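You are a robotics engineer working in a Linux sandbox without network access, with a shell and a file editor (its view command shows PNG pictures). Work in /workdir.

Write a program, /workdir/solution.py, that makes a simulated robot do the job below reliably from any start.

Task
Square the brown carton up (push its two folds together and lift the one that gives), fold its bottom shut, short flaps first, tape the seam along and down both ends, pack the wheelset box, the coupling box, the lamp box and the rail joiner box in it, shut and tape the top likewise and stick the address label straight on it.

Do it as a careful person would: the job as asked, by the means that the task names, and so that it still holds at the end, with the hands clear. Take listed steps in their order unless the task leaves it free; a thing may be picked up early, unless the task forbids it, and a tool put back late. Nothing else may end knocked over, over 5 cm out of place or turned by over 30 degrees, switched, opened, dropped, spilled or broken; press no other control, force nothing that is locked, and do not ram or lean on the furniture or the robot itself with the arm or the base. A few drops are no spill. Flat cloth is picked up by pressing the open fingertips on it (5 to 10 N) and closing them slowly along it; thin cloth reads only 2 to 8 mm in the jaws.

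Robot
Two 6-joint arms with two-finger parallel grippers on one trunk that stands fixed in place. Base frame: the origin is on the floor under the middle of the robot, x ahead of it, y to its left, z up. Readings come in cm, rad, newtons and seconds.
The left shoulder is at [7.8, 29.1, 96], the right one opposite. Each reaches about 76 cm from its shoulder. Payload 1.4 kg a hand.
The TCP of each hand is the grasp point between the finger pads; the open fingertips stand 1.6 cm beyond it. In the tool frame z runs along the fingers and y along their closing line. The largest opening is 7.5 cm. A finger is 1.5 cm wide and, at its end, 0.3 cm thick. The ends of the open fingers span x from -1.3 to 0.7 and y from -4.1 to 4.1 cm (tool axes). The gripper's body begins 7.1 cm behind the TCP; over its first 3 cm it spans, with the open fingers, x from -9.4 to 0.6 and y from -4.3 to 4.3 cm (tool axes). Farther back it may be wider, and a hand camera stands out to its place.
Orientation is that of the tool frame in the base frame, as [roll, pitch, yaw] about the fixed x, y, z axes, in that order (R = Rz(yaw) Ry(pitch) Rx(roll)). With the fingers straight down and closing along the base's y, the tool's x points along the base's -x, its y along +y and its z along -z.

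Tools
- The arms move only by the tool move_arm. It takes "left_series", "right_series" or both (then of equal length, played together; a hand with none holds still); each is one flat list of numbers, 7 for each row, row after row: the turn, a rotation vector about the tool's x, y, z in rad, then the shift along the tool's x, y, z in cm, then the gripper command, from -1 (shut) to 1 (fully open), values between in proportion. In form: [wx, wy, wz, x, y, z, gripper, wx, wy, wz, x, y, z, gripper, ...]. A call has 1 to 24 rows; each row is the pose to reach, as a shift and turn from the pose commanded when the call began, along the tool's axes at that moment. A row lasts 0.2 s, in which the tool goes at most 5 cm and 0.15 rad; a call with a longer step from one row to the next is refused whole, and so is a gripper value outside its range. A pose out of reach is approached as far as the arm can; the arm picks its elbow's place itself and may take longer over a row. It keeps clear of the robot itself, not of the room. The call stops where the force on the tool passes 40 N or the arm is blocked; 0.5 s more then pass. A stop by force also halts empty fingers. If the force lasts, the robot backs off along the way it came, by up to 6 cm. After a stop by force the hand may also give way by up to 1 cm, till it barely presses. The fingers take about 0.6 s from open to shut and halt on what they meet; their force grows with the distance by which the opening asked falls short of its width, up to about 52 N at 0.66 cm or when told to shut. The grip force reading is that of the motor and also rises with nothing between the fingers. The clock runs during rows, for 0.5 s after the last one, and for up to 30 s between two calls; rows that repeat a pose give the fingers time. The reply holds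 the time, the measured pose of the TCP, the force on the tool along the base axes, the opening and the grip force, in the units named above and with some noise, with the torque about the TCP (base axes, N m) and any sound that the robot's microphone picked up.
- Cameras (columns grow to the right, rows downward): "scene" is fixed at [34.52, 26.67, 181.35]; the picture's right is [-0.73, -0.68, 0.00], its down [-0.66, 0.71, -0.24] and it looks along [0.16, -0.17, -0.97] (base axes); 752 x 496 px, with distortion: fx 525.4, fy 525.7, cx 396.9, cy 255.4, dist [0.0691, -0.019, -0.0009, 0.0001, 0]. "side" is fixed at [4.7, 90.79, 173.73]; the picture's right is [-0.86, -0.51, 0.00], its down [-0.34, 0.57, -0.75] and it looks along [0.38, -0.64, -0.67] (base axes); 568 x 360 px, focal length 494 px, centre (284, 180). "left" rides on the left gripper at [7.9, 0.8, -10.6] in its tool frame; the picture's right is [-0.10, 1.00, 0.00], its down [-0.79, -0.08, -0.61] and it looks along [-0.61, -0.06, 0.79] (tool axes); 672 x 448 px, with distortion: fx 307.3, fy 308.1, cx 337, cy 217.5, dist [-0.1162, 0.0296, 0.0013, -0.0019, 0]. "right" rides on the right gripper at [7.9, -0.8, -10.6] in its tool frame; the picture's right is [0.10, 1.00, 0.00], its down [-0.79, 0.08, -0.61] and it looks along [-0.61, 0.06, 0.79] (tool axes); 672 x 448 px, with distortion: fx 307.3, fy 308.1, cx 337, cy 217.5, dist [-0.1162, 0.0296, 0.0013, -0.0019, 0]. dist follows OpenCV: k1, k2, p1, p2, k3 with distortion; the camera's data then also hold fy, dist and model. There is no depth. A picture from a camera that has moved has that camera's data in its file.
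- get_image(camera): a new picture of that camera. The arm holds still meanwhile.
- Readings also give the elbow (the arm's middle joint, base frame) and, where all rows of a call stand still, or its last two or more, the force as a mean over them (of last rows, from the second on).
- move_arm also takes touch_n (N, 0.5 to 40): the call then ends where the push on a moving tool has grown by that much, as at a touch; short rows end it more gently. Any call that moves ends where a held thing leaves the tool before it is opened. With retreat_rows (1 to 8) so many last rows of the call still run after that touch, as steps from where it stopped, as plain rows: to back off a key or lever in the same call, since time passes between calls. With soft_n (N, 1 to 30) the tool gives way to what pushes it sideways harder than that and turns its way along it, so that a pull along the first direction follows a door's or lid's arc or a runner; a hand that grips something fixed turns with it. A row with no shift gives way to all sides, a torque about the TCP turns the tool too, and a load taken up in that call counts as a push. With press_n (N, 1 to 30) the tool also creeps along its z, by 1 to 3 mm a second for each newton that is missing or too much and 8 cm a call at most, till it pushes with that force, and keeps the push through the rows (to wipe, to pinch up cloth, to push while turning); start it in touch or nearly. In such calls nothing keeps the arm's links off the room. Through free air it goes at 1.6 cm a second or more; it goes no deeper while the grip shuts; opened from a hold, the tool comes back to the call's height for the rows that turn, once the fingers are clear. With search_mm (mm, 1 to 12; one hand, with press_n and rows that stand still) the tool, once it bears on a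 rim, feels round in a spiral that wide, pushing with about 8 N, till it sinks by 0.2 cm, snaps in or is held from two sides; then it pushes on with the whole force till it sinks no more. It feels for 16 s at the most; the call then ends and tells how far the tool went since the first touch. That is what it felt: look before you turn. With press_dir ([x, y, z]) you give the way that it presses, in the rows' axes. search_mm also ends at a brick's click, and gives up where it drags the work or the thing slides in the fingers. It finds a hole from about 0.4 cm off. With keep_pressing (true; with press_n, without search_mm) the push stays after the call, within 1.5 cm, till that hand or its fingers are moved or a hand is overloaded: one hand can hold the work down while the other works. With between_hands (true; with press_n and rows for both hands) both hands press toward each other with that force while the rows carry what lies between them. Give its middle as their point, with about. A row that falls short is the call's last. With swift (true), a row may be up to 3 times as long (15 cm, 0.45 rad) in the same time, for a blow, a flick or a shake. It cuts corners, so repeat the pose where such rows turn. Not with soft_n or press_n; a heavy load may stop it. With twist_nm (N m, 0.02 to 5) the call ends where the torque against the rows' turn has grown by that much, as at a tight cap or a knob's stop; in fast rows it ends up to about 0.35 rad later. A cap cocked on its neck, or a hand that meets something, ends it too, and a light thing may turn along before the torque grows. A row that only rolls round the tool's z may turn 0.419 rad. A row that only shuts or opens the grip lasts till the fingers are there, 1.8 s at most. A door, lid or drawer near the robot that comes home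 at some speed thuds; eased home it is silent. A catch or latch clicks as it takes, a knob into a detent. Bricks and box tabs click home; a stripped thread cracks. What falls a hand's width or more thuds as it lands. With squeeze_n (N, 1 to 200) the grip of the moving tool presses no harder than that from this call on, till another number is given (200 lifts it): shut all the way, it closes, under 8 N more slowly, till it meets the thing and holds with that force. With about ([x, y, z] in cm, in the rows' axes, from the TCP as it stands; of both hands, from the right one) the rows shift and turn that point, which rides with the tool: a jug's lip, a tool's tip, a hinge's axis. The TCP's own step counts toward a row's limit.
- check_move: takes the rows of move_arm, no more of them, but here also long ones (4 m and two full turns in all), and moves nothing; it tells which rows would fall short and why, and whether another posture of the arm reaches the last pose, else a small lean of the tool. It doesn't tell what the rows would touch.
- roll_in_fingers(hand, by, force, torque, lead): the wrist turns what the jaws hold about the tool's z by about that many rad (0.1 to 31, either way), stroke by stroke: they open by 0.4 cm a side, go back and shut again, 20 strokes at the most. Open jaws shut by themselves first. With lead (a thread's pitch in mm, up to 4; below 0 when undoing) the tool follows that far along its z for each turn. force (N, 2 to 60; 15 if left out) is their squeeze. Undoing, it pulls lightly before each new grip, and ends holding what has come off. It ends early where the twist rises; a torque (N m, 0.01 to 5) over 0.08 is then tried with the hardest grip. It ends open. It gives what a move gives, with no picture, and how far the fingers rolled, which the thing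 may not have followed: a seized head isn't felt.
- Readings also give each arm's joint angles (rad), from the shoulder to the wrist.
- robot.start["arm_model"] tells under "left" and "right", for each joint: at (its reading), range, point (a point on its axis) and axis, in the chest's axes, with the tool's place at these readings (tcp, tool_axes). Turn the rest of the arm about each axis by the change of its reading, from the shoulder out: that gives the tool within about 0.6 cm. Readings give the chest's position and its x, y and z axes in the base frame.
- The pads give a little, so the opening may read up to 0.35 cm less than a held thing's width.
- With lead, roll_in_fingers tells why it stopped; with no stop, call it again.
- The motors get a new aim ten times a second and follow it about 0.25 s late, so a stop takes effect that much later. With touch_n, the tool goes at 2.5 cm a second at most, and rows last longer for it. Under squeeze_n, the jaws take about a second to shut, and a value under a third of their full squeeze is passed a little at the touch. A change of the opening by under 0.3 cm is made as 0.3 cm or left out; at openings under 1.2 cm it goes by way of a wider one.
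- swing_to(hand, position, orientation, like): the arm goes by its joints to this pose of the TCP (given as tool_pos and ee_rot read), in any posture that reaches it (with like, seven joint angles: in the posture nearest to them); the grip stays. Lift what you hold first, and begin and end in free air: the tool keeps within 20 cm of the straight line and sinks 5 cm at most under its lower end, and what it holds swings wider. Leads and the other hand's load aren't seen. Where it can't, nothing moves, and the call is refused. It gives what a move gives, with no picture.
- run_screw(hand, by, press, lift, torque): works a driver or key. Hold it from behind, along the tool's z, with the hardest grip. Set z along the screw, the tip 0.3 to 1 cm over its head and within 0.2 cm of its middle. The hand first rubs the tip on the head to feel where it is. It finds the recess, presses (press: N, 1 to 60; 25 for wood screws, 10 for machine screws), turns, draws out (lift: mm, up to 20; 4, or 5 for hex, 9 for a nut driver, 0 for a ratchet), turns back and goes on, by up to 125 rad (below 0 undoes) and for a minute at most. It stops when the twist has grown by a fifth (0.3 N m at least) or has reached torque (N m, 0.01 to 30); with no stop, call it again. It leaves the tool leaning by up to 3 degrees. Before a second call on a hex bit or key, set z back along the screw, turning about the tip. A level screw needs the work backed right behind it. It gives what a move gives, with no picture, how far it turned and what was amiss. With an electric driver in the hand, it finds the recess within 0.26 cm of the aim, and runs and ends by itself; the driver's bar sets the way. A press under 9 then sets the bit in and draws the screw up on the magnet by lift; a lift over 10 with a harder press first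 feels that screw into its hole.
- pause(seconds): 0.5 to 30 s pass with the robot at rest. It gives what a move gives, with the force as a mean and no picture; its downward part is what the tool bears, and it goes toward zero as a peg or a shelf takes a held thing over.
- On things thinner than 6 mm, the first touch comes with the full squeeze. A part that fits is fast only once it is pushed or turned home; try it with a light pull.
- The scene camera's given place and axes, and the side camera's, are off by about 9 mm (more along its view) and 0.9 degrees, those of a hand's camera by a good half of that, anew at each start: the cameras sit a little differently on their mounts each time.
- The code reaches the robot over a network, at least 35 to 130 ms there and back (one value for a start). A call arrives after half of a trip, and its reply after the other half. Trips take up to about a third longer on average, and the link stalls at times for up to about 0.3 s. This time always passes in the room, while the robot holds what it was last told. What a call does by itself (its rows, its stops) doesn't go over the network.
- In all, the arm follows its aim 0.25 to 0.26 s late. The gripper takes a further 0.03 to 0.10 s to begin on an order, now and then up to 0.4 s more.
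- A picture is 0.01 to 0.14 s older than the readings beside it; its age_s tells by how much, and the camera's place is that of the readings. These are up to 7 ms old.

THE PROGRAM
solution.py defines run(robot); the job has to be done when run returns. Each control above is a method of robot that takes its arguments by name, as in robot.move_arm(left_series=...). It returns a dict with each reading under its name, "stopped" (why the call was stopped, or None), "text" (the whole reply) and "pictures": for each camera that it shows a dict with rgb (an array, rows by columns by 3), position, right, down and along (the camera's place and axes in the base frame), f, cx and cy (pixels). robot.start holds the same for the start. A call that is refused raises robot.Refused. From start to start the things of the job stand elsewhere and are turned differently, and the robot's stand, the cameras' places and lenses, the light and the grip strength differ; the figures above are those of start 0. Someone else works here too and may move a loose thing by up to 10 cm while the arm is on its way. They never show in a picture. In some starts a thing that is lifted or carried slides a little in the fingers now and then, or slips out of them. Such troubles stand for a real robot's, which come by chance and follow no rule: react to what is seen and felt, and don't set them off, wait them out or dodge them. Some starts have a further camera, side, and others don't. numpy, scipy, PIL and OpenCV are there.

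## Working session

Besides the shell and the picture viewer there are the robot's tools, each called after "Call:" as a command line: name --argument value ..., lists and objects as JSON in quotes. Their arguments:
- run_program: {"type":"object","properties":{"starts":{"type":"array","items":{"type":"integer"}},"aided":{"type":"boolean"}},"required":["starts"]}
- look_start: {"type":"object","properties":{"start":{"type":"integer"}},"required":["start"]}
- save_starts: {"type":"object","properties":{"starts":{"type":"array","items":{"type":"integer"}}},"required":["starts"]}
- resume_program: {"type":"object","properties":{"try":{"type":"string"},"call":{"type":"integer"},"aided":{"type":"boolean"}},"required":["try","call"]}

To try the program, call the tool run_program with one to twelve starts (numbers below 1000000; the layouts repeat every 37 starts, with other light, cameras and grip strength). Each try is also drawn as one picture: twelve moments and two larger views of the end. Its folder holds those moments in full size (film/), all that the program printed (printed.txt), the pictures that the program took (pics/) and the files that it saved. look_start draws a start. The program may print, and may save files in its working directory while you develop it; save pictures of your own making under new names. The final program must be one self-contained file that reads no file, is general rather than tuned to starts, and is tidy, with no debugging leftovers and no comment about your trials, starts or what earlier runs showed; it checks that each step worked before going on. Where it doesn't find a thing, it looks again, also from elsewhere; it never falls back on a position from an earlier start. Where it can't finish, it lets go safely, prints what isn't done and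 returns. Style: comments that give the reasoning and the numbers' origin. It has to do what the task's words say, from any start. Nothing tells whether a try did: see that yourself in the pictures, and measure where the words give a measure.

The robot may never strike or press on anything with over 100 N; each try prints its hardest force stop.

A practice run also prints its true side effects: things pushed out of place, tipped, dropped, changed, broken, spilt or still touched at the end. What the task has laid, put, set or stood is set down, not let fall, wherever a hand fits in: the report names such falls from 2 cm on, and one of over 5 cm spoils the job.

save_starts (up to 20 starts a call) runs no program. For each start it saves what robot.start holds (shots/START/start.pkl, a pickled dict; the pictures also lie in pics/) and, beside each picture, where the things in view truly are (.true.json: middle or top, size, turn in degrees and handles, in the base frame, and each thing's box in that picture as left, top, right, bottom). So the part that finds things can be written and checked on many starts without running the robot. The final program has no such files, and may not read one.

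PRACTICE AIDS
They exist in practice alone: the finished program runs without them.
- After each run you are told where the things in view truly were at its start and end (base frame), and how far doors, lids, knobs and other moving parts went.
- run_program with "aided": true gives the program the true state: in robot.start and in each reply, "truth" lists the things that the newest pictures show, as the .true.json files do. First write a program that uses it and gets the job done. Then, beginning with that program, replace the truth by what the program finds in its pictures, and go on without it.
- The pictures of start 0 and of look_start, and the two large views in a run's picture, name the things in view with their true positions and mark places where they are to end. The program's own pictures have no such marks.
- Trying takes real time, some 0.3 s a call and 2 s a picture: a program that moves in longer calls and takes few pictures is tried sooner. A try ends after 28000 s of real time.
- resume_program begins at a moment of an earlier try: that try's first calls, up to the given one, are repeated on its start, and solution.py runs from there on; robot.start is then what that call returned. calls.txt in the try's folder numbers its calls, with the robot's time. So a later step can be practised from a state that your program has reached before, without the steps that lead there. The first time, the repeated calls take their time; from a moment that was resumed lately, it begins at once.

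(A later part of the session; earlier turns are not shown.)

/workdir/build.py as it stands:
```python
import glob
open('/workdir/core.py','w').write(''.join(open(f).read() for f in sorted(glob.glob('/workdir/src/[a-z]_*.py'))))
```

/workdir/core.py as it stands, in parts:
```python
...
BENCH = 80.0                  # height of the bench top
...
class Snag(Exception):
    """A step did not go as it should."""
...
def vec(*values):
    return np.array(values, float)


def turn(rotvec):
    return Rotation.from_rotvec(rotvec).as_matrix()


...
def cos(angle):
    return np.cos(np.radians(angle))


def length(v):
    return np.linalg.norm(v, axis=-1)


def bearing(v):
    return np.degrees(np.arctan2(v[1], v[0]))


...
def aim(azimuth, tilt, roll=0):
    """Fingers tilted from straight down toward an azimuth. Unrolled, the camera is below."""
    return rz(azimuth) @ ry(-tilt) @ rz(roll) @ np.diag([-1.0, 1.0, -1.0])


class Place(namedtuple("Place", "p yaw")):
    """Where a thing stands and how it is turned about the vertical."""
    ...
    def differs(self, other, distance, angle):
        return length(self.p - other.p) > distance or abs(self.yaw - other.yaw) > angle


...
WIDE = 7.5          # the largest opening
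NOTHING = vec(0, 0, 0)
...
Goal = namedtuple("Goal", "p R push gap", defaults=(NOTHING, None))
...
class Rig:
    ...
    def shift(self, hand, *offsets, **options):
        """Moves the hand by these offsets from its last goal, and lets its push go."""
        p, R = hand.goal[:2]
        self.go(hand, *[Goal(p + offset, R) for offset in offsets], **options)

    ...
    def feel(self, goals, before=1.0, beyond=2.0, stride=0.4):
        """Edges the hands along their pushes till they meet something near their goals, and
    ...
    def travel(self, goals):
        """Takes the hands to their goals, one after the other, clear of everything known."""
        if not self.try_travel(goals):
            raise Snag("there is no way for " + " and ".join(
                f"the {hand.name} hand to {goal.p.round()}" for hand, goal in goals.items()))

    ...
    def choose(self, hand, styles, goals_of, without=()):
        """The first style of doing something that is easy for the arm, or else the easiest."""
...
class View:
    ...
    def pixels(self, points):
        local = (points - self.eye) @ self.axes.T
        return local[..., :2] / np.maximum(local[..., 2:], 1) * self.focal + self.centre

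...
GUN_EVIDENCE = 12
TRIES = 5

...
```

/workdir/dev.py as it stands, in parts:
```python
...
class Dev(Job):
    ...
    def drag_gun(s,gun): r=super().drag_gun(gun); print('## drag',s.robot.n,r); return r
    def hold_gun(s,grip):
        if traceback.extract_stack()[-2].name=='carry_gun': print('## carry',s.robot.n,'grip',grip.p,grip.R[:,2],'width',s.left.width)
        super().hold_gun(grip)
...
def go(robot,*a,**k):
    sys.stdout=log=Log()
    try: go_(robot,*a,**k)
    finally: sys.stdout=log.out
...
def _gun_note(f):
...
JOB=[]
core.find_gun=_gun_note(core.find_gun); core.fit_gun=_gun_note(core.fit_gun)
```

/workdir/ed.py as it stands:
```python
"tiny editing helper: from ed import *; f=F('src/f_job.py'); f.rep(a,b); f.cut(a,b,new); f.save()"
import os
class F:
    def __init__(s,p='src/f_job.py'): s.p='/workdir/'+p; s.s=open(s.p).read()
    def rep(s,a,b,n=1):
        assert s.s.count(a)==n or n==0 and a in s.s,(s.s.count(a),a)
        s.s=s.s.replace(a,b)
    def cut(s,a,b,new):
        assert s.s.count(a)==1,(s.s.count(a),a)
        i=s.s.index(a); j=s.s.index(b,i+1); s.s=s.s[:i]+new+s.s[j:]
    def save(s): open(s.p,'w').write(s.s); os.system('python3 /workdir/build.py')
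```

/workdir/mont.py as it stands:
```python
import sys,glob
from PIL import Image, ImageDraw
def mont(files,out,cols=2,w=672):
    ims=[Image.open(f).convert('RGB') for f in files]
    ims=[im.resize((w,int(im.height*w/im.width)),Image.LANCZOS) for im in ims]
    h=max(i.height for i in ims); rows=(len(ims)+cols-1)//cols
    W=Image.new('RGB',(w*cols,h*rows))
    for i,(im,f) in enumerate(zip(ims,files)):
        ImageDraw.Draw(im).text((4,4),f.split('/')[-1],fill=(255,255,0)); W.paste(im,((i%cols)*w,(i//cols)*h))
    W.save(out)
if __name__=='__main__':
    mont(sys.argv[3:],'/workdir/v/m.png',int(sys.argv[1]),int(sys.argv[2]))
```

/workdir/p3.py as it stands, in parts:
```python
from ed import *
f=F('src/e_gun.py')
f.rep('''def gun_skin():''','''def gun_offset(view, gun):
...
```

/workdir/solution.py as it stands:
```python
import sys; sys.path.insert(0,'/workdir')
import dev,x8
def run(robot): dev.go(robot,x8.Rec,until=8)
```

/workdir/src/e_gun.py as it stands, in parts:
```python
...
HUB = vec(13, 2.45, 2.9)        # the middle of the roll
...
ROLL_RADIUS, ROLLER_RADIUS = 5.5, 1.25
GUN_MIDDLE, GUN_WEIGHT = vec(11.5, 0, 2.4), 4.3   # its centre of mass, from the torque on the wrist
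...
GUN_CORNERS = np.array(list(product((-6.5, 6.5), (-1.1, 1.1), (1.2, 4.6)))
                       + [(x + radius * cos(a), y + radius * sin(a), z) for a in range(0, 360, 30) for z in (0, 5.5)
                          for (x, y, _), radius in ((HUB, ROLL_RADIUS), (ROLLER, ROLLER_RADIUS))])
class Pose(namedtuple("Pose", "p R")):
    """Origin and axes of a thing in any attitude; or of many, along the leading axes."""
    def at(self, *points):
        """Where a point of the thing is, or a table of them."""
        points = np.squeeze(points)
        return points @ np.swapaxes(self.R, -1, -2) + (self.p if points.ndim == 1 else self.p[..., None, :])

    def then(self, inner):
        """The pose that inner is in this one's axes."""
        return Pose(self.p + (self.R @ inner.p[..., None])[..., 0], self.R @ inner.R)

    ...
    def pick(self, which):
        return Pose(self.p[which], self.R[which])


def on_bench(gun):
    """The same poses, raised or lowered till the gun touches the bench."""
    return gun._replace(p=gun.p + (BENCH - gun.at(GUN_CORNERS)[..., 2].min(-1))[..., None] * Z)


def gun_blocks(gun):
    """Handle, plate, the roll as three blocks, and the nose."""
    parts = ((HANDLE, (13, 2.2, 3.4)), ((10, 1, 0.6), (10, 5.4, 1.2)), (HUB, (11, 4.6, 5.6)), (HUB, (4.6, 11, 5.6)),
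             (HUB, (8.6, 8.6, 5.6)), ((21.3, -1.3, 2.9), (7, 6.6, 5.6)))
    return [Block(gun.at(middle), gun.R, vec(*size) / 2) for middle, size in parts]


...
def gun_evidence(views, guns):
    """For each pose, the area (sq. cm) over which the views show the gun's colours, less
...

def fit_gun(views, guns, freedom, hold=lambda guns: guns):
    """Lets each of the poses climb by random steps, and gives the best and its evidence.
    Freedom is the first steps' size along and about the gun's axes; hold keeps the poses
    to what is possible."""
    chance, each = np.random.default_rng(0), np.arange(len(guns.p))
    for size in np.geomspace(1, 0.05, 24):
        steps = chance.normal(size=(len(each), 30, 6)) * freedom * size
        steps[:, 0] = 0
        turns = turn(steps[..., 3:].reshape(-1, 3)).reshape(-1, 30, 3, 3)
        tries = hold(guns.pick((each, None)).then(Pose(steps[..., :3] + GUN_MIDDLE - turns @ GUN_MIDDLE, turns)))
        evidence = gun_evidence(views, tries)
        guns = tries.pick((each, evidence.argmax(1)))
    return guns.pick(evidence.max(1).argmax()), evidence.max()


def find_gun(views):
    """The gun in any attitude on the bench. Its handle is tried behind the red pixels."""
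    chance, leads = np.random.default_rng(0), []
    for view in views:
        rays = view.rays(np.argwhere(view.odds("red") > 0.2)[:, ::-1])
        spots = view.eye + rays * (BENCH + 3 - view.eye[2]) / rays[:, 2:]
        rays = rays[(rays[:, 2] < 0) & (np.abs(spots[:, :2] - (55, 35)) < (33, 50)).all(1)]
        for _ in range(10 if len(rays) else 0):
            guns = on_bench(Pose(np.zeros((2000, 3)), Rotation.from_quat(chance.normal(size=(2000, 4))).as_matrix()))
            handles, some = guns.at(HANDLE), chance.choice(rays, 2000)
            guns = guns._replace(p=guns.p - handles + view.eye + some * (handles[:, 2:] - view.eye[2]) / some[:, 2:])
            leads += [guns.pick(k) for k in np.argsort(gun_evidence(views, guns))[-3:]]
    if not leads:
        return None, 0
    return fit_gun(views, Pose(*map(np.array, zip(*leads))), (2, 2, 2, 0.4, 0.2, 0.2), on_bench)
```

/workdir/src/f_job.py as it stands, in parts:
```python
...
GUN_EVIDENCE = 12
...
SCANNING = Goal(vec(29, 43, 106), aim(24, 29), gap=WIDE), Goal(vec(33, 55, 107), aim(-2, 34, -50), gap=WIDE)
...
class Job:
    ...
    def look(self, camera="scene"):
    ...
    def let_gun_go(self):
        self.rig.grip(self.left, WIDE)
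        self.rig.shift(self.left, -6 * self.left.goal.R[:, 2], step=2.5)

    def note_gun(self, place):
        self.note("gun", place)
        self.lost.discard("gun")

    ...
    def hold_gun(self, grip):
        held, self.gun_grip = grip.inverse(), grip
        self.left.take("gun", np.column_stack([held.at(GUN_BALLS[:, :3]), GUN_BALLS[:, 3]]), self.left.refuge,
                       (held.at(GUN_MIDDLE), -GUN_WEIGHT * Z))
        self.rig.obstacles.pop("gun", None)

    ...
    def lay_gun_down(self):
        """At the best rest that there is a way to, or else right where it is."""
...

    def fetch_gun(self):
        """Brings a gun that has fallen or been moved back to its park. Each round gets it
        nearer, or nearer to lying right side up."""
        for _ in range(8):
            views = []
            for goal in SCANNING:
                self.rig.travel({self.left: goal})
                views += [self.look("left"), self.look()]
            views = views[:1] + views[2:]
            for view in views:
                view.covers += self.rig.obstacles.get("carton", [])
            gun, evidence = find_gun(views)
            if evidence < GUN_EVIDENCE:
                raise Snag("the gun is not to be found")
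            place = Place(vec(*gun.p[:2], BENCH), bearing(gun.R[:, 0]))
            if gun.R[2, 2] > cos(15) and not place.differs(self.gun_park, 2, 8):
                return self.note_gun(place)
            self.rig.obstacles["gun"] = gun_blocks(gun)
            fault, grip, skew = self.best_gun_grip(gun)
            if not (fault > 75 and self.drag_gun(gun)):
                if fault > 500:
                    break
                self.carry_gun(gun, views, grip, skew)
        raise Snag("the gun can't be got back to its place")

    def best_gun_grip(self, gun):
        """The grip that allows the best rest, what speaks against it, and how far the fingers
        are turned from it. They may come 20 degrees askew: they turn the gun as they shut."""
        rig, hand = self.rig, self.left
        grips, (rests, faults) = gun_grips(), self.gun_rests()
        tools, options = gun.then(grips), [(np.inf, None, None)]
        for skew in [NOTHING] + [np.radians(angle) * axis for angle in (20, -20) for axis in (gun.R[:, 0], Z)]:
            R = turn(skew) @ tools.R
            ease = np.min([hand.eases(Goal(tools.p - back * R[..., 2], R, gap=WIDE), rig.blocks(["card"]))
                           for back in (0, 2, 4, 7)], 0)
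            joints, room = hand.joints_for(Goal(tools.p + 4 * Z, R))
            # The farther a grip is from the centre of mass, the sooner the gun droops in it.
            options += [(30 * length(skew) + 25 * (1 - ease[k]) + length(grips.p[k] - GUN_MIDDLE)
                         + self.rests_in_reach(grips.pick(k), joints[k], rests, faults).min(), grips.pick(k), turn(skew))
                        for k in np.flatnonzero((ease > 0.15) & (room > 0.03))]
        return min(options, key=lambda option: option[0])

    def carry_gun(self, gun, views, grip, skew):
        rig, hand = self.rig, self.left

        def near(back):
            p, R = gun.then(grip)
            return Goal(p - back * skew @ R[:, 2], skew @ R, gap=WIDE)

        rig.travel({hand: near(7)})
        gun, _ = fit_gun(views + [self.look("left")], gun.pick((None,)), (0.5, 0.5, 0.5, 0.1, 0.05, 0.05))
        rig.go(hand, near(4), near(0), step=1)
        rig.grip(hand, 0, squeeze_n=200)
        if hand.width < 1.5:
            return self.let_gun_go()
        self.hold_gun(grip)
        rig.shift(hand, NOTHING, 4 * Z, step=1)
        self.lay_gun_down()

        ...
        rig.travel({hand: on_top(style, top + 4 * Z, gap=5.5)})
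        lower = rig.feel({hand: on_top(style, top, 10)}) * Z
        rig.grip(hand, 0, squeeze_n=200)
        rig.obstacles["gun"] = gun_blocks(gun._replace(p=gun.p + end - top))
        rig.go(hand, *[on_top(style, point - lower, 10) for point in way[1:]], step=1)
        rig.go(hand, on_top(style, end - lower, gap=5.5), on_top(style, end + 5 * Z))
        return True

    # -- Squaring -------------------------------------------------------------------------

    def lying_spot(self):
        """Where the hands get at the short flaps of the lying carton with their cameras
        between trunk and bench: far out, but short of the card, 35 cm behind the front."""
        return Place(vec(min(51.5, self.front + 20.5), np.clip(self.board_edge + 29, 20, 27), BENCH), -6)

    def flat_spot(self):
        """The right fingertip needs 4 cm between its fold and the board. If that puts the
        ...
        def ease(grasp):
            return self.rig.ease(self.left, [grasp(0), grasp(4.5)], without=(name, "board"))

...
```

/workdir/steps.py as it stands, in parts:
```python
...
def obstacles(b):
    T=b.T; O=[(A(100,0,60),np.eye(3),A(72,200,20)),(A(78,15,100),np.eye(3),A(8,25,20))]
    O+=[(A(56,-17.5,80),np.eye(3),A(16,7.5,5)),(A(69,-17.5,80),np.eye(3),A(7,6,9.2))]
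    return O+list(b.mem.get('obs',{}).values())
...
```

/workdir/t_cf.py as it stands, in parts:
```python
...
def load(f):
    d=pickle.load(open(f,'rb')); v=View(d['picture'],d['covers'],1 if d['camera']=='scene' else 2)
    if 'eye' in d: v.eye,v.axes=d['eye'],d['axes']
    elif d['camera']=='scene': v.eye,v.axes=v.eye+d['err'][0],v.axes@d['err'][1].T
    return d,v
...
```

```bash
cd /workdir; python3 - <<'E'
from ed import *
f=F('src/f_job.py')
f.cut("    def fetch_gun(self):","    def best_gun_grip(self",'''    def fetch_gun(self):
        """Brings a gun that has fallen or been moved back to its park. Each round gets it
        nearer, or nearer to lying right side up."""
        shoved_from = NOTHING
        for _ in range(8):
            views = []
            for goal in SCANNING:
                self.rig.travel({self.left: goal})
                views.append(self.look("left"))
            views.append(self.look())
            for view in views:
                view.covers += self.rig.obstacles.get("carton", [])
            gun, evidence = find_gun(views)
            if evidence < GUN_EVIDENCE:
                raise Snag("the gun is not to be found")
            place = Place(vec(*gun.p[:2], BENCH), bearing(gun.R[:, 0]))
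            if gun.R[2, 2] > cos(15) and not place.differs(self.gun_park, 2, 8):
                return self.note_gun(place)
            self.rig.obstacles["gun"] = gun_blocks(gun)
            fault, grip, skew = self.best_gun_grip(gun)
            shove = self.drag_gun if abs(gun.R[2, 2]) > cos(50) else self.topple_gun
            if fault > (75 if length(gun.p - shoved_from) > 3 else 500) and shove(gun):
                shoved_from = gun.p
            elif fault < 500:
                self.carry_gun(gun, grip, skew)
            else:
                break
        raise Snag("the gun can't be got back to its place")

''')
f.cut("    def carry_gun(self","    # -- Squaring",'''    def carry_gun(self, gun, grip, skew):
        rig, hand = self.rig, self.left
        p, R = gun.then(grip)
        far, *near = [Goal(p - back * skew @ R[:, 2], skew @ R, gap=WIDE) for back in (7, 4, 0)]
        rig.travel({hand: far})
        rig.go(hand, *near, step=1)
        rig.grip(hand, 0, squeeze_n=200)
        if hand.width < 1.5:
            return self.let_gun_go()
        self.hold_gun(grip)
        rig.shift(hand, NOTHING, 4 * Z, step=1)
        self.lay_gun_down()

    def reach_out(self, points, gap):
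        """Goals that take the left fingertips through the points, slanted outward as far as
        the reach demands, or None."""
        def goals(style):
            axes = [aim(bearing(point - self.left.arm.turret) + style[0], style[1]) for point in points]
            return [Goal(point - 0.7 * R[:, 0], R, gap=gap) for point, R in zip(points, axes)]

        best = goals(self.rig.choose(self.left, product((0, -15, -30), (30, 40, 50, 58)), goals, ("gun", "card")))
        return best if self.rig.ease(self.left, best, ("gun", "card")) > -0.5 else None

    def topple_gun(self, gun):
        """Tips a gun that stands on edge onto its plate. Gives whether that can be done."""
        rim, side = gun.at(HUB) + (ROLL_RADIUS - 1.5) * Z, gun.R[:, 2] * (1, 1, 0)
        goals = self.reach_out([rim + 7 * side + 6 * Z, rim + 7 * side, rim - 2 * side, rim + 6 * Z], 0)
        if goals:
            self.rig.travel({self.left: goals[0]})
            self.rig.go(self.left, *goals[1:], step=0.8)
        return bool(goals)

    def drag_gun(self, gun):
        """Draws a lying gun past the carton and nearer, with the fingertips bearing on its
        roll; they shut on the knob there, if it is uppermost. Gives whether that can be done."""
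        rig, hand = self.rig, self.left
        top = gun.at(HUB) + 2.7 * Z
        clear = self.gun_park.p[1] - 15 - gun.at(GUN_CORNERS)[:, 1].min()
        end = vec(self.front + 9, top[1] + clear, top[2])
        goals = length(end - top) > 6 and self.reach_out(
            [top + 4 * Z, top, top + (-4, max(clear, 0), 0), end, end + 5 * Z], 5.5)
        if goals:
            rig.travel({hand: goals[0]})
            lower = rig.feel({hand: goals[1]._replace(push=-10 * Z)}) * Z
            rig.grip(hand, 0, squeeze_n=200)
            rig.obstacles["gun"] = gun_blocks(gun._replace(p=gun.p + end - top))
            rig.go(hand, *[Goal(goal.p - lower, goal.R, -10 * Z) for goal in goals[2:4]], step=1)
            rig.go(hand, goals[3]._replace(p=goals[3].p - lower), goals[4])
        return bool(goals)

''')
f.save()
f=F('src/e_gun.py')
f.cut("def fit_gun(views","\0" if 0 else "def find_gun(views):","")
f.rep("""    return fit_gun(views, Pose(*map(np.array, zip(*leads))), (2, 2, 2, 0.4, 0.2, 0.2), on_bench)""","""    guns, each = Pose(*map(np.array, zip(*leads))), np.arange(len(leads))
    for size in np.geomspace(1, 0.05, 24):
        steps = chance.normal(size=(len(leads), 30, 6)) * (2, 2, 2, 0.4, 0.2, 0.2) * size
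        steps[:, 0] = 0
        turns = turn(steps[..., 3:].reshape(-1, 3)).reshape(-1, 30, 3, 3)
        tries = on_bench(guns.pick((each, None)).then(Pose(steps[..., :3] + GUN_MIDDLE - turns @ GUN_MIDDLE, turns)))
        evidence = gun_evidence(views, tries)
        guns = tries.pick((each, evidence.argmax(1)))
    return guns.pick(evidence.max(1).argmax()), evidence.max()""")
f.rep('''    """The gun in any attitude on the bench. Its handle is tried behind the red pixels."""''','''    """The gun in any attitude on the bench, and the evidence for it. Its handle is tried
    behind the red pixels, and the best of these poses climb by ever smaller random steps."""''')
f.save()
f=F('dev.py')
f.rep("; core.fit_gun=_gun_note(core.fit_gun)","")
f.rep("    def hold_gun(s,grip):","    def topple_gun(s,gun): r=super().topple_gun(gun); print('## topple',s.robot.n,r); return r\n    def hold_gun(s,grip):")
f.save()
E
python3 build.py; python3 -c "import dev,x8"; tail -32 src/e_gun.py
```

```text
        points, normals = guns.at(patches[:, 0]), patches[:, 1] @ np.swapaxes(guns.R, -1, -2)
        for view in views:
            rays = view.eye - points
            facing = np.maximum((normals * rays).sum(-1), 0) / length(rays)
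            total = total + weight * (sample(view.odds(name)[None], view.pixels(points), 0) * facing).sum(-1)
    return total


def find_gun(views):
    """The gun in any attitude on the bench, and the evidence for it. Its handle is tried
    behind the red pixels, and the best of these poses climb by ever smaller random steps."""
    chance, leads = np.random.default_rng(0), []
    for view in views:
        rays = view.rays(np.argwhere(view.odds("red") > 0.2)[:, ::-1])
        spots = view.eye + rays * (BENCH + 3 - view.eye[2]) / rays[:, 2:]
        rays = rays[(rays[:, 2] < 0) & (np.abs(spots[:, :2] - (55, 35)) < (33, 50)).all(1)]
        for _ in range(10 if len(rays) else 0):
            guns = on_bench(Pose(np.zeros((2000, 3)), Rotation.from_quat(chance.normal(size=(2000, 4))).as_matrix()))
            handles, some = guns.at(HANDLE), chance.choice(rays, 2000)
            guns = guns._replace(p=guns.p - handles + view.eye + some * (handles[:, 2:] - view.eye[2]) / some[:, 2:])
            leads += [guns.pick(k) for k in np.argsort(gun_evidence(views, guns))[-3:]]
    if not leads:
        return None, 0
    guns, each = Pose(*map(np.array, zip(*leads))), np.arange(len(leads))
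    for size in np.geomspace(1, 0.05, 24):
        steps = chance.normal(size=(len(leads), 30, 6)) * (2, 2, 2, 0.4, 0.2, 0.2) * size
        steps[:, 0] = 0
        turns = turn(steps[..., 3:].reshape(-1, 3)).reshape(-1, 30, 3, 3)
        tries = on_bench(guns.pick((each, None)).then(Pose(steps[..., :3] + GUN_MIDDLE - turns @ GUN_MIDDLE, turns)))
        evidence = gun_evidence(views, tries)
        guns = tries.pick((each, evidence.argmax(1)))
    return guns.pick(evidence.max(1).argmax()), evidence.max()
```

Call:
resume_program --try "090_start17" --call 243 --aided true

```text
start 17: the program ran to its end; ended at 709 s after 55 calls; force stops 0; side effects: none; picture: runs/092_start17/film.png
truly, at the start (base frame, cm): brown carton middle [47.0, 18.9, 80.2], turned -78.0 degrees; wheelset box middle [45.0, -12.7, 83.1], turned 0.0 degrees; brown carton inside top [43.1, 18.1, 87.6], turned -78.0 degrees; coupling box middle [44.9, -22.1, 82.6], turned 2.0 degrees; lamp box middle [55.3, -12.7, 82.8], turned -2.0 degrees; rail joiner box middle [55.0, -22.1, 82.7], turned -2.0 degrees; address label middle [67.0, -17.5, 88.9], turned -90.0 degrees; brown carton front bottom flap middle [38.9, 17.2, 80.2], turned to 0.0 degrees (shut 90.0, open 0.0); brown carton left bottom flap middle [38.6, 20.5, 80.8], turned to 0.0 degrees (shut 90.0, open 0.0); brown carton back bottom flap middle [41.9, 3.0, 81.1], turned to 0.0 degrees (shut 90.0, open 0.0); brown carton right bottom flap middle [43.0, -0.1, 80.4], turned to -0.0 degrees (shut 90.0, open 0.0); brown carton left wall middle [46.3, 22.1, 80.8], turned to 2.0 degrees (shut 90.0, open 0.0); brown carton back wall middle [50.0, 4.7, 81.1], turned to 178.0 degrees (shut 90.0, open 0.0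); brown carton right wall middle [50.7, 1.5, 80.4], turned to 2.0 degrees (shut 90.0, open 0.0); brown carton left top flap middle [54.0, 23.7, 80.8], turned to 0.0 degrees (shut 90.0, open 0.0); brown carton front top flap middle [55.1, 20.6, 80.2], turned to 0.0 degrees (shut 90.0, open 0.0)
truly, at the end (base frame, cm): brown carton middle [37.3, 15.0, 91.9], turned -110.0 degrees; wheelset box middle [45.0, -12.8, 83.1], turned 0.0 degrees; brown carton inside top [44.2, 12.5, 95.9], turned -110.0 degrees; coupling box middle [44.9, -22.1, 82.6], turned 2.0 degrees; lamp box middle [55.3, -12.7, 82.8], turned -2.0 degrees; rail joiner box middle [55.0, -22.1, 82.7], turned -2.0 degrees; address label middle [67.0, -17.5, 88.9], turned -90.0 degrees; red tape gun middle [41.6, 58.1, 82.9], turned 98.0 degrees; brown carton left wall middle [47.9, 22.5, 91.9], turned to 89.8 degrees (shut 90.0, open 0.0); brown carton left bottom flap middle [46.6, 19.0, 96.1], turned to 90.0 degrees (shut 90.0, open 0.0); brown carton left top flap middle [47.9, 22.5, 84.0], turned to -0.0 degrees (shut 90.0, open 0.0); brown carton front bottom flap middle [40.7, 13.8, 96.5], turned to 90.1 degrees (shut 90.0, open 0.0)
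truly, parts that move: brown carton front bottom flap turns from 90 (shut) to 0 (open) degrees: 0 at the start, 0 to 90.1 on the way, 90.1 at the end; brown carton left bottom flap turns from 90 (shut) to 0 (open) degrees: 0 at the start, 0 to 90 on the way, 90 at the end; brown carton back bottom flap turns from 90 (shut) to 0 (open) degrees: 0 at the start, 0 to 90.3 on the way, 90.3 at the end; brown carton right bottom flap turns from 90 (shut) to 0 (open) degrees: -0 at the start, -0 to 90 on the way, 90 at the end; brown carton left wall turns from 90 (shut) to 0 (open) degrees: 2 at the start, 2 to 89.8 on the way, 89.8 at the end; brown carton back wall turns from 90 (shut) to 0 (open) degrees: 178 at the start, 90.2 to 178 on the way, 90.2 at the end; brown carton right wall turns from 90 (shut) to 0 (open) degrees: 2 at the start, 2 to 89.8 on the way, 89.8 at the end; brown carton left top flap turns from 90 (shut) to 0 (open) degrees: 0 at the start, 0 to 0 on the way, -0 at the end
[7] ## find_gun 249: ev 84 [55.7 32.5 87.2] ypr [106 -20 -90] | true [55.8 31.1 87.3] ypr [106 -21 -90] off 1.5 cm 1 deg
[7] ## topple 252 True
[7] ## find_gun 257: ev 90 [60.3 33.3 87.2] ypr [ 91 -20 -91] | true [60.2 32.  87.3] ypr [ 91 -21 -90] off 1.2 cm 1 deg
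[7] ## find_gun 267: ev 83 [65.5 35.9 82.7] ypr [86 -4  2] | true [66.6 33.8 82.4] ypr [79  0  0] off 2.4 cm 9 deg
[7] ## drag 279 True
[7] ## find_gun 284: ev 109 [51.6 54.9 82.5] ypr [104  -1   1] | true [52.1 53.9 82.4] ypr [102   0   0] off 1.1 cm 2 deg
[7] ## carry 287 grip [0.8 0.  1.5] [ 0.5  0.  -0.9] width 2.18
[7] ## find_gun 298: ev 73 [42.6 61.9 82.7] ypr [99 -4  0] | true [43.1 60.5 82.4] ypr [97  0  0] off 1.5 cm 4 deg
[7] ## recovered, call 298 {'left end', 'right end', 'seam'}
[7] end call 298 t 708.7 real 179 s
```

```bash
cd /workdir; python3 - <<'E'
from ed import *
f=F('src/f_job.py')
f.rep("rim - 2 * side, rim + 6 * Z]","rim - 5 * side, rim + 6 * Z]")
f.rep("TRIES = 5","TRIES = 7")
f.save()
E
python3 build.py; cp core.py solution.py; rm -rf src_092; cp -r src src_092
```

```text
(no output)
```

Call:
run_program --starts '[38,42]'

```text
start 38: the program ran to its end; ended at 1492 s after 652 calls; force stops 0; side effects: none; picture: runs/093_start38/film.png
truly, at the start (base frame, cm): brown carton middle [43.0, 20.5, 80.2], turned -90.0 degrees; wheelset box middle [40.0, -12.7, 83.1], turned 0.0 degrees; brown carton inside top [39.0, 20.5, 87.6], turned -90.0 degrees; coupling box middle [39.9, -22.1, 82.6], turned 2.0 degrees; lamp box middle [50.3, -12.7, 82.8], turned -2.0 degrees; rail joiner box middle [50.0, -22.1, 82.7], turned -2.0 degrees; address label middle [62.0, -17.5, 88.9], turned -90.0 degrees; spares board middle [51.0, -17.5, 80.7], turned -90.0 degrees; brown carton front bottom flap middle [34.7, 20.5, 80.2], turned to 0.0 degrees (shut 90.0, open 0.0); brown carton left bottom flap middle [35.1, 23.8, 80.8], turned to 0.0 degrees (shut 90.0, open 0.0); brown carton back bottom flap middle [34.7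, 6.0, 81.1], turned to 0.0 degrees (shut 90.0, open 0.0); brown carton left wall middle [43.0, 23.8, 80.8], turned to 2.0 degrees (shut 90.0, open 0.0); label feeder middle [64.6, -17.5, 85.1], turned -90.0 degrees; brown carton back wall middle [43.0, 6.0, 81.1], turned to 178.0 degrees (shut 90.0, open 0.0); brown carton right wall middle [43.0, 2.7, 80.4], turned to 2.0 degrees (shut 90.0, open 0.0); brown carton left top flap middle [50.9, 23.8, 80.8], turned to 0.0 degrees (shut 90.0, open 0.0)
truly, at the end (base frame, cm): brown carton middle [52.6, 11.1, 84.7], turned -114.0 degrees; wheelset box middle [51.0, 17.2, 82.4], turned 68.0 degrees; brown carton inside top [45.8, 14.1, 80.8], turned -114.0 degrees; coupling box middle [46.4, 7.7, 81.9], turned 68.0 degrees; lamp box middle [45.4, 19.1, 82.1], turned 67.0 degrees; rail joiner box middle [41.3, 10.1, 82.0], turned 68.0 degrees; address label middle [43.6, 15.2, 89.5], turned -25.0 degrees; red tape gun middle [46.0, 42.8, 82.9], turned 1.0 degrees; brown carton left wall middle [50.1, 23.9, 84.7], turned to 89.8 degrees (shut 90.0, open 0.0); brown carton left top flap middle [48.7, 20.5, 88.9], turned to 89.9 degrees (shut 90.0, open 0.0); brown carton back wall middle [39.0, 17.1, 84.7], turned to 90.2 degrees (shut 90.0, open 0.0); brown carton back top flap middle [42.4, 15.6, 89.3], turned to 90.2 degrees (shut 90.0, open 0.0); brown carton left bottom flap middle [48.7, 20.5, 80.5], turned to 89.7 degrees (shut 90.0, open 0.0)
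truly, parts that move: brown carton front bottom flap turns from 90 (shut) to 0 (open) degrees: 0 at the start, -2.5 to 90.3 on the way, 90 at the end; brown carton left bottom flap turns from 90 (shut) to 0 (open) degrees: 0 at the start, -0.2 to 136.2 on the way, 89.7 at the end; brown carton back bottom flap turns from 90 (shut) to 0 (open) degrees: 0 at the start, -0.6 to 90.3 on the way, 90 at the end; brown carton left wall turns from 90 (shut) to 0 (open) degrees: 2 at the start, 2 to 135 on the way, 89.8 at the end; brown carton back wall turns from 90 (shut) to 0 (open) degrees: 178 at the start, 45 to 178 on the way, 90.2 at the end; brown carton right wall turns from 90 (shut) to 0 (open) degrees: 2 at the start, 2 to 135 on the way, 89.8 at the end; brown carton left top flap turns from 90 (shut) to 0 (open) degrees: 0 at the start, 0 to 129.8 on the way, 89.9 at the end; brown carton right top flap turns from 90 (shut) to 0 (open) degrees: -0 at the start, -0.3 to 136.6 on the way, 89.9 at the end
Once more, since a move was stopped: stopped in row 8 (right hand): the held thing left the tool;.
Once more, since nothing was felt where it should be.
Once more, since a move was stopped: stopped in row 12 (left hand): the held thing left the tool;.
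The carton is packed, taped and labelled.

start 42: the program ran to its end; ended at 1459 s after 624 calls; force stops 0; side effects: none; picture: runs/093_start42/film.png
truly, at the start (base frame, cm): brown carton middle [43.0, 7.3, 80.2], turned -93.0 degrees; wheelset box middle [40.0, -22.7, 83.1], turned 0.0 degrees; brown carton inside top [39.0, 7.6, 87.6], turned -93.0 degrees; coupling box middle [39.9, -32.1, 82.6], turned 2.0 degrees; lamp box middle [50.3, -22.7, 82.8], turned -2.0 degrees; rail joiner box middle [50.0, -32.1, 82.7], turned -2.0 degrees; address label middle [62.0, -27.5, 88.9], turned -90.0 degrees; red tape gun middle [46.3, 36.6, 82.9], turned 1.0 degrees; brown carton left bottom flap middle [35.3, 11.1, 80.8], turned to 0.0 degrees (shut 90.0, open 0.0); brown carton left wall middle [43.2, 10.6, 80.8], turned to 2.0 degrees (shut 90.0, open 0.0); brown carton front bottom flap middle [34.7, 7.8, 80.2], turned to 0.0 degrees (shut 90.0, open 0.0); brown carton left top flap middle [51.0, 10.1, 80.8], turned to 0.0 degrees (shut 90.0, open 0.0); brown carton front top flap middle [51.2, 6.8, 80.2], turned to 0.0 degrees (shut 90.0, open 0.0); spares board middle [51.0, -27.5, 80.7], turned -90.0 degrees; brown carton back bottom flap middle [33.9, -6.6, 81.1], turned to 0.0 degrees (shut 90.0, open 0.0); brown carton back wall middle [42.1, -7.1, 81.1], turned to 178.0 degrees (shut 90.0, open 0.0)
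truly, at the end (base frame, cm): brown carton middle [53.2, 10.7, 84.7], turned -113.0 degrees; wheelset box middle [50.9, 16.4, 82.4], turned 70.0 degrees; brown carton inside top [46.4, 13.6, 80.8], turned -113.0 degrees; coupling box middle [47.1, 7.4, 81.9], turned 69.0 degrees; lamp box middle [45.9, 18.8, 82.1], turned 68.0 degrees; rail joiner box middle [41.9, 9.5, 82.0], turned 64.0 degrees; address label middle [43.8, 14.8, 89.5], turned -22.0 degrees; red tape gun middle [46.2, 37.0, 82.9], turned 3.0 degrees; spares board middle [51.0, -27.5, 80.7], turned -90.0 degrees; brown carton left wall middle [50.6, 23.4, 84.7], turned to 89.9 degrees (shut 90.0, open 0.0); brown carton left top flap middle [49.1, 20.1, 88.9], turned to 89.9 degrees (shut 90.0, open 0.0); brown carton back wall middle [39.5, 16.6, 84.7], turned to 90.1 degrees (shut 90.0, open 0.0); brown carton back top flap middle [42.9, 15.1, 89.3], turned to 90.2 degrees (shut 90.0, open 0.0)
truly, parts that move: brown carton left bottom flap turns from 90 (shut) to 0 (open) degrees: 0 at the start, -0.6 to 136 on the way, 89.7 at the end; brown carton left wall turns from 90 (shut) to 0 (open) degrees: 2 at the start, 2 to 135 on the way, 89.9 at the end; brown carton front bottom flap turns from 90 (shut) to 0 (open) degrees: 0 at the start, -3 to 90.3 on the way, 90 at the end; brown carton left top flap turns from 90 (shut) to 0 (open) degrees: 0 at the start, 0 to 129.8 on the way, 89.9 at the end; brown carton front top flap turns from 90 (shut) to 0 (open) degrees: 0 at the start, -0.1 to 90.3 on the way, 90.2 at the end; brown carton back bottom flap turns from 90 (shut) to 0 (open) degrees: 0 at the start, -0.6 to 90.3 on the way, 90 at the end; brown carton back wall turns from 90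 (shut) to 0 (open) degrees: 178 at the start, 45 to 178 on the way, 90.1 at the end; brown carton back top flap turns from 90 (shut) to 0 (open) degrees: 0 at the start, -3.6 to 90.3 on the way, 90.2 at the end
Once more, since a move was stopped: stopped in row 4 (right hand): the held thing left the tool;.
Once more, since a move was stopped: stopped in row 1 (left hand): the held thing left the tool; .
The carton is packed, taped and labelled.
```

View /workdir/runs/093_start38/film.png

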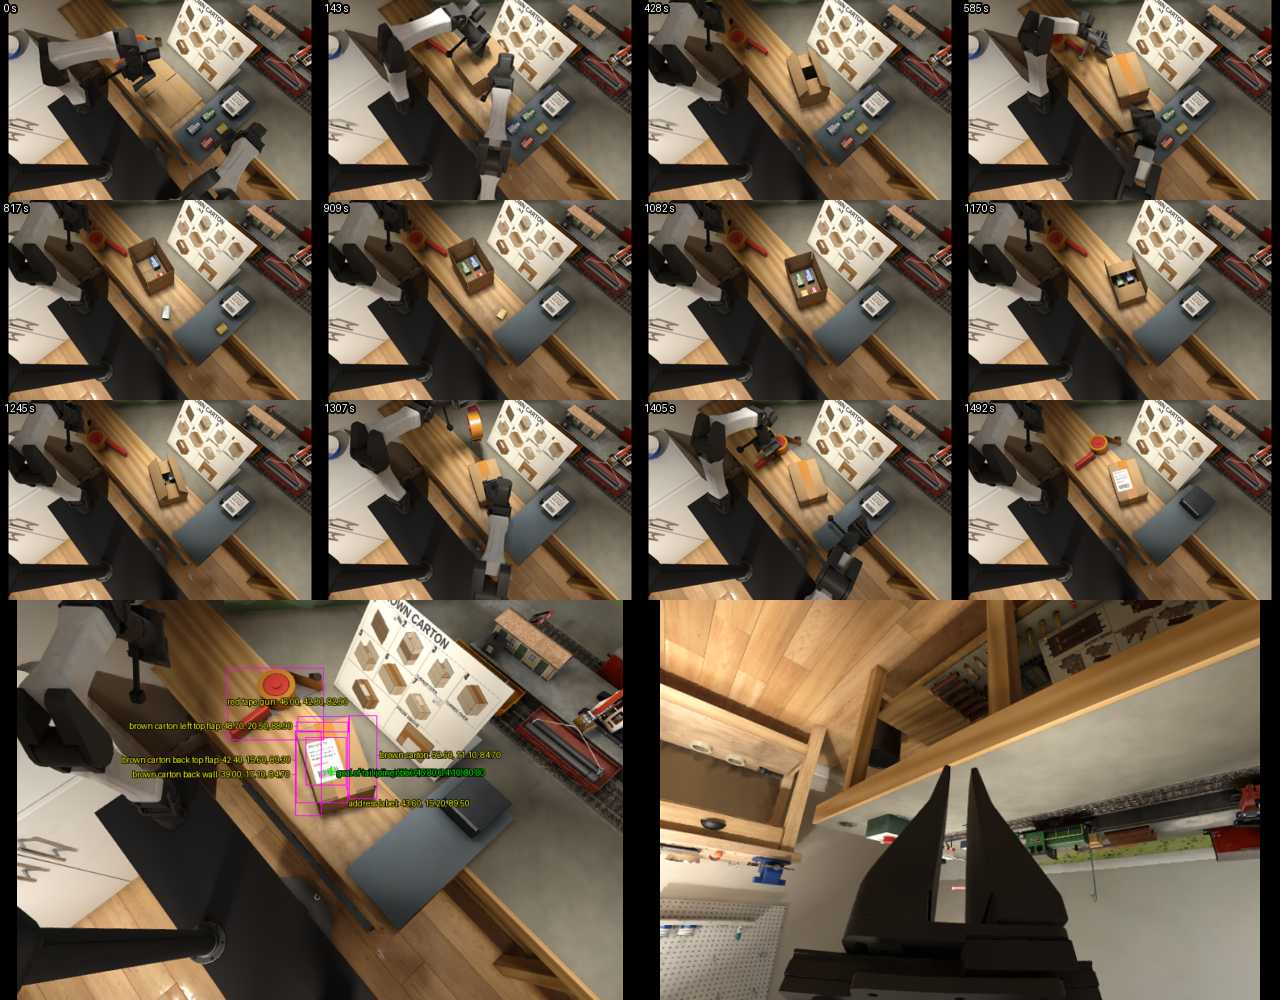

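```bash
cd /workdir; ls runs/093_start38/film runs/093_start38/pics | head -40; wc -l runs/093_start38/calls.txt
```

```text
runs/093_start38/film:
00_0s.png
01_143s.png
02_428s.png
03_585s.png
04_817s.png
05_909s.png
06_1082s.png
07_1170s.png
08_1245s.png
09_1307s.png
10_1405s.png
11_1492s.png

runs/093_start38/pics:
000_left.json
000_left.png
000_right.json
000_right.png
000_scene.json
000_scene.png
000_side.json
000_side.png
004_scene.json
004_scene.png
008_scene.json
008_scene.png
011_scene.json
011_scene.png
014_scene.json
014_scene.png
018_left.json
018_left.png
019_right.json
019_right.png
023_left.json
023_left.png
024_right.json
024_right.png
028_left.json
652 runs/093_start38/calls.txt
```

```bash
cd /workdir
python3 mont.py 2 752 shots/3/pics/000_scene.png shots/9/pics/000_scene.png; python3 - <<'E'
import json,glob
for n in (3,9):
    T={}
    for f in glob.glob(f'/workdir/shots/{n}/pics/*.true.json'):
        d=json.load(open(f)); d=d.get('things',d) if isinstance(d,dict) else d
        for t in d: T[t['name']]=t
    for k,t in T.items():
        if 'flap' not in k and 'wall' not in k: print(n,k,t.get('centre'),t.get('size'),t.get('yaw'))
E
python3 fake.py 3 9
```

```text
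3 brown carton [44.9, 33.0, 80.2] [21.0, 9.1, 0.4] -79.0
3 wheelset box [70.1, -20.5, 83.1] [7.0, 4.0, 3.4] 165.0
3 brown carton inside None [19.8, 13.3] -79.0
3 coupling box [72.7, -11.5, 82.6] [6.2, 4.2, 2.4] 167.0
3 lamp box [60.2, -17.8, 82.8] [7.2, 3.6, 2.8] 163.0
3 rail joiner box [62.9, -8.8, 82.7] [5.2, 3.6, 2.6] 163.0
3 address label [50.1, -10.1, 88.9] [7.6, 11.4, 0.0] 75.0
3 label feeder [47.6, -9.4, 85.1] [12.0, 11.8, 7.5] 75.0
3 spares board [60.8, -13.0, 80.7] [19.0, 42.0, 1.4] 75.0
9 wheelset box [68.4, -24.8, 83.1] [7.0, 4.0, 3.4] 168.0
9 brown carton inside None [19.8, 13.3] -92.0
9 coupling box [70.5, -15.6, 82.6] [6.2, 4.2, 2.4] 170.0
9 lamp box [58.4, -22.6, 82.8] [7.2, 3.6, 2.8] 166.0
9 rail joiner box [60.6, -13.5, 82.7] [5.2, 3.6, 2.6] 166.0
9 address label [47.9, -15.4, 88.9] [7.6, 11.4, 0.0] 78.0
9 label feeder [45.4, -14.9, 85.1] [12.0, 11.8, 7.5] 78.0
9 spares board [58.7, -17.8, 80.7] [19.0, 42.0, 1.4] 78.0
3 calls 129 rows 1526 22s easiest:l ease 0.0 easiest:r ease -1.0 FAIL tape the bottom: the gun has slid in the fingers ['tape2265', 'take_gun1669', 'check_grip1683']
9 calls 121 rows 1392 18s FAIL tape the bottom: the gun has slid in the fingers ['tape2265', 'take_gun1669', 'check_grip1683']
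```

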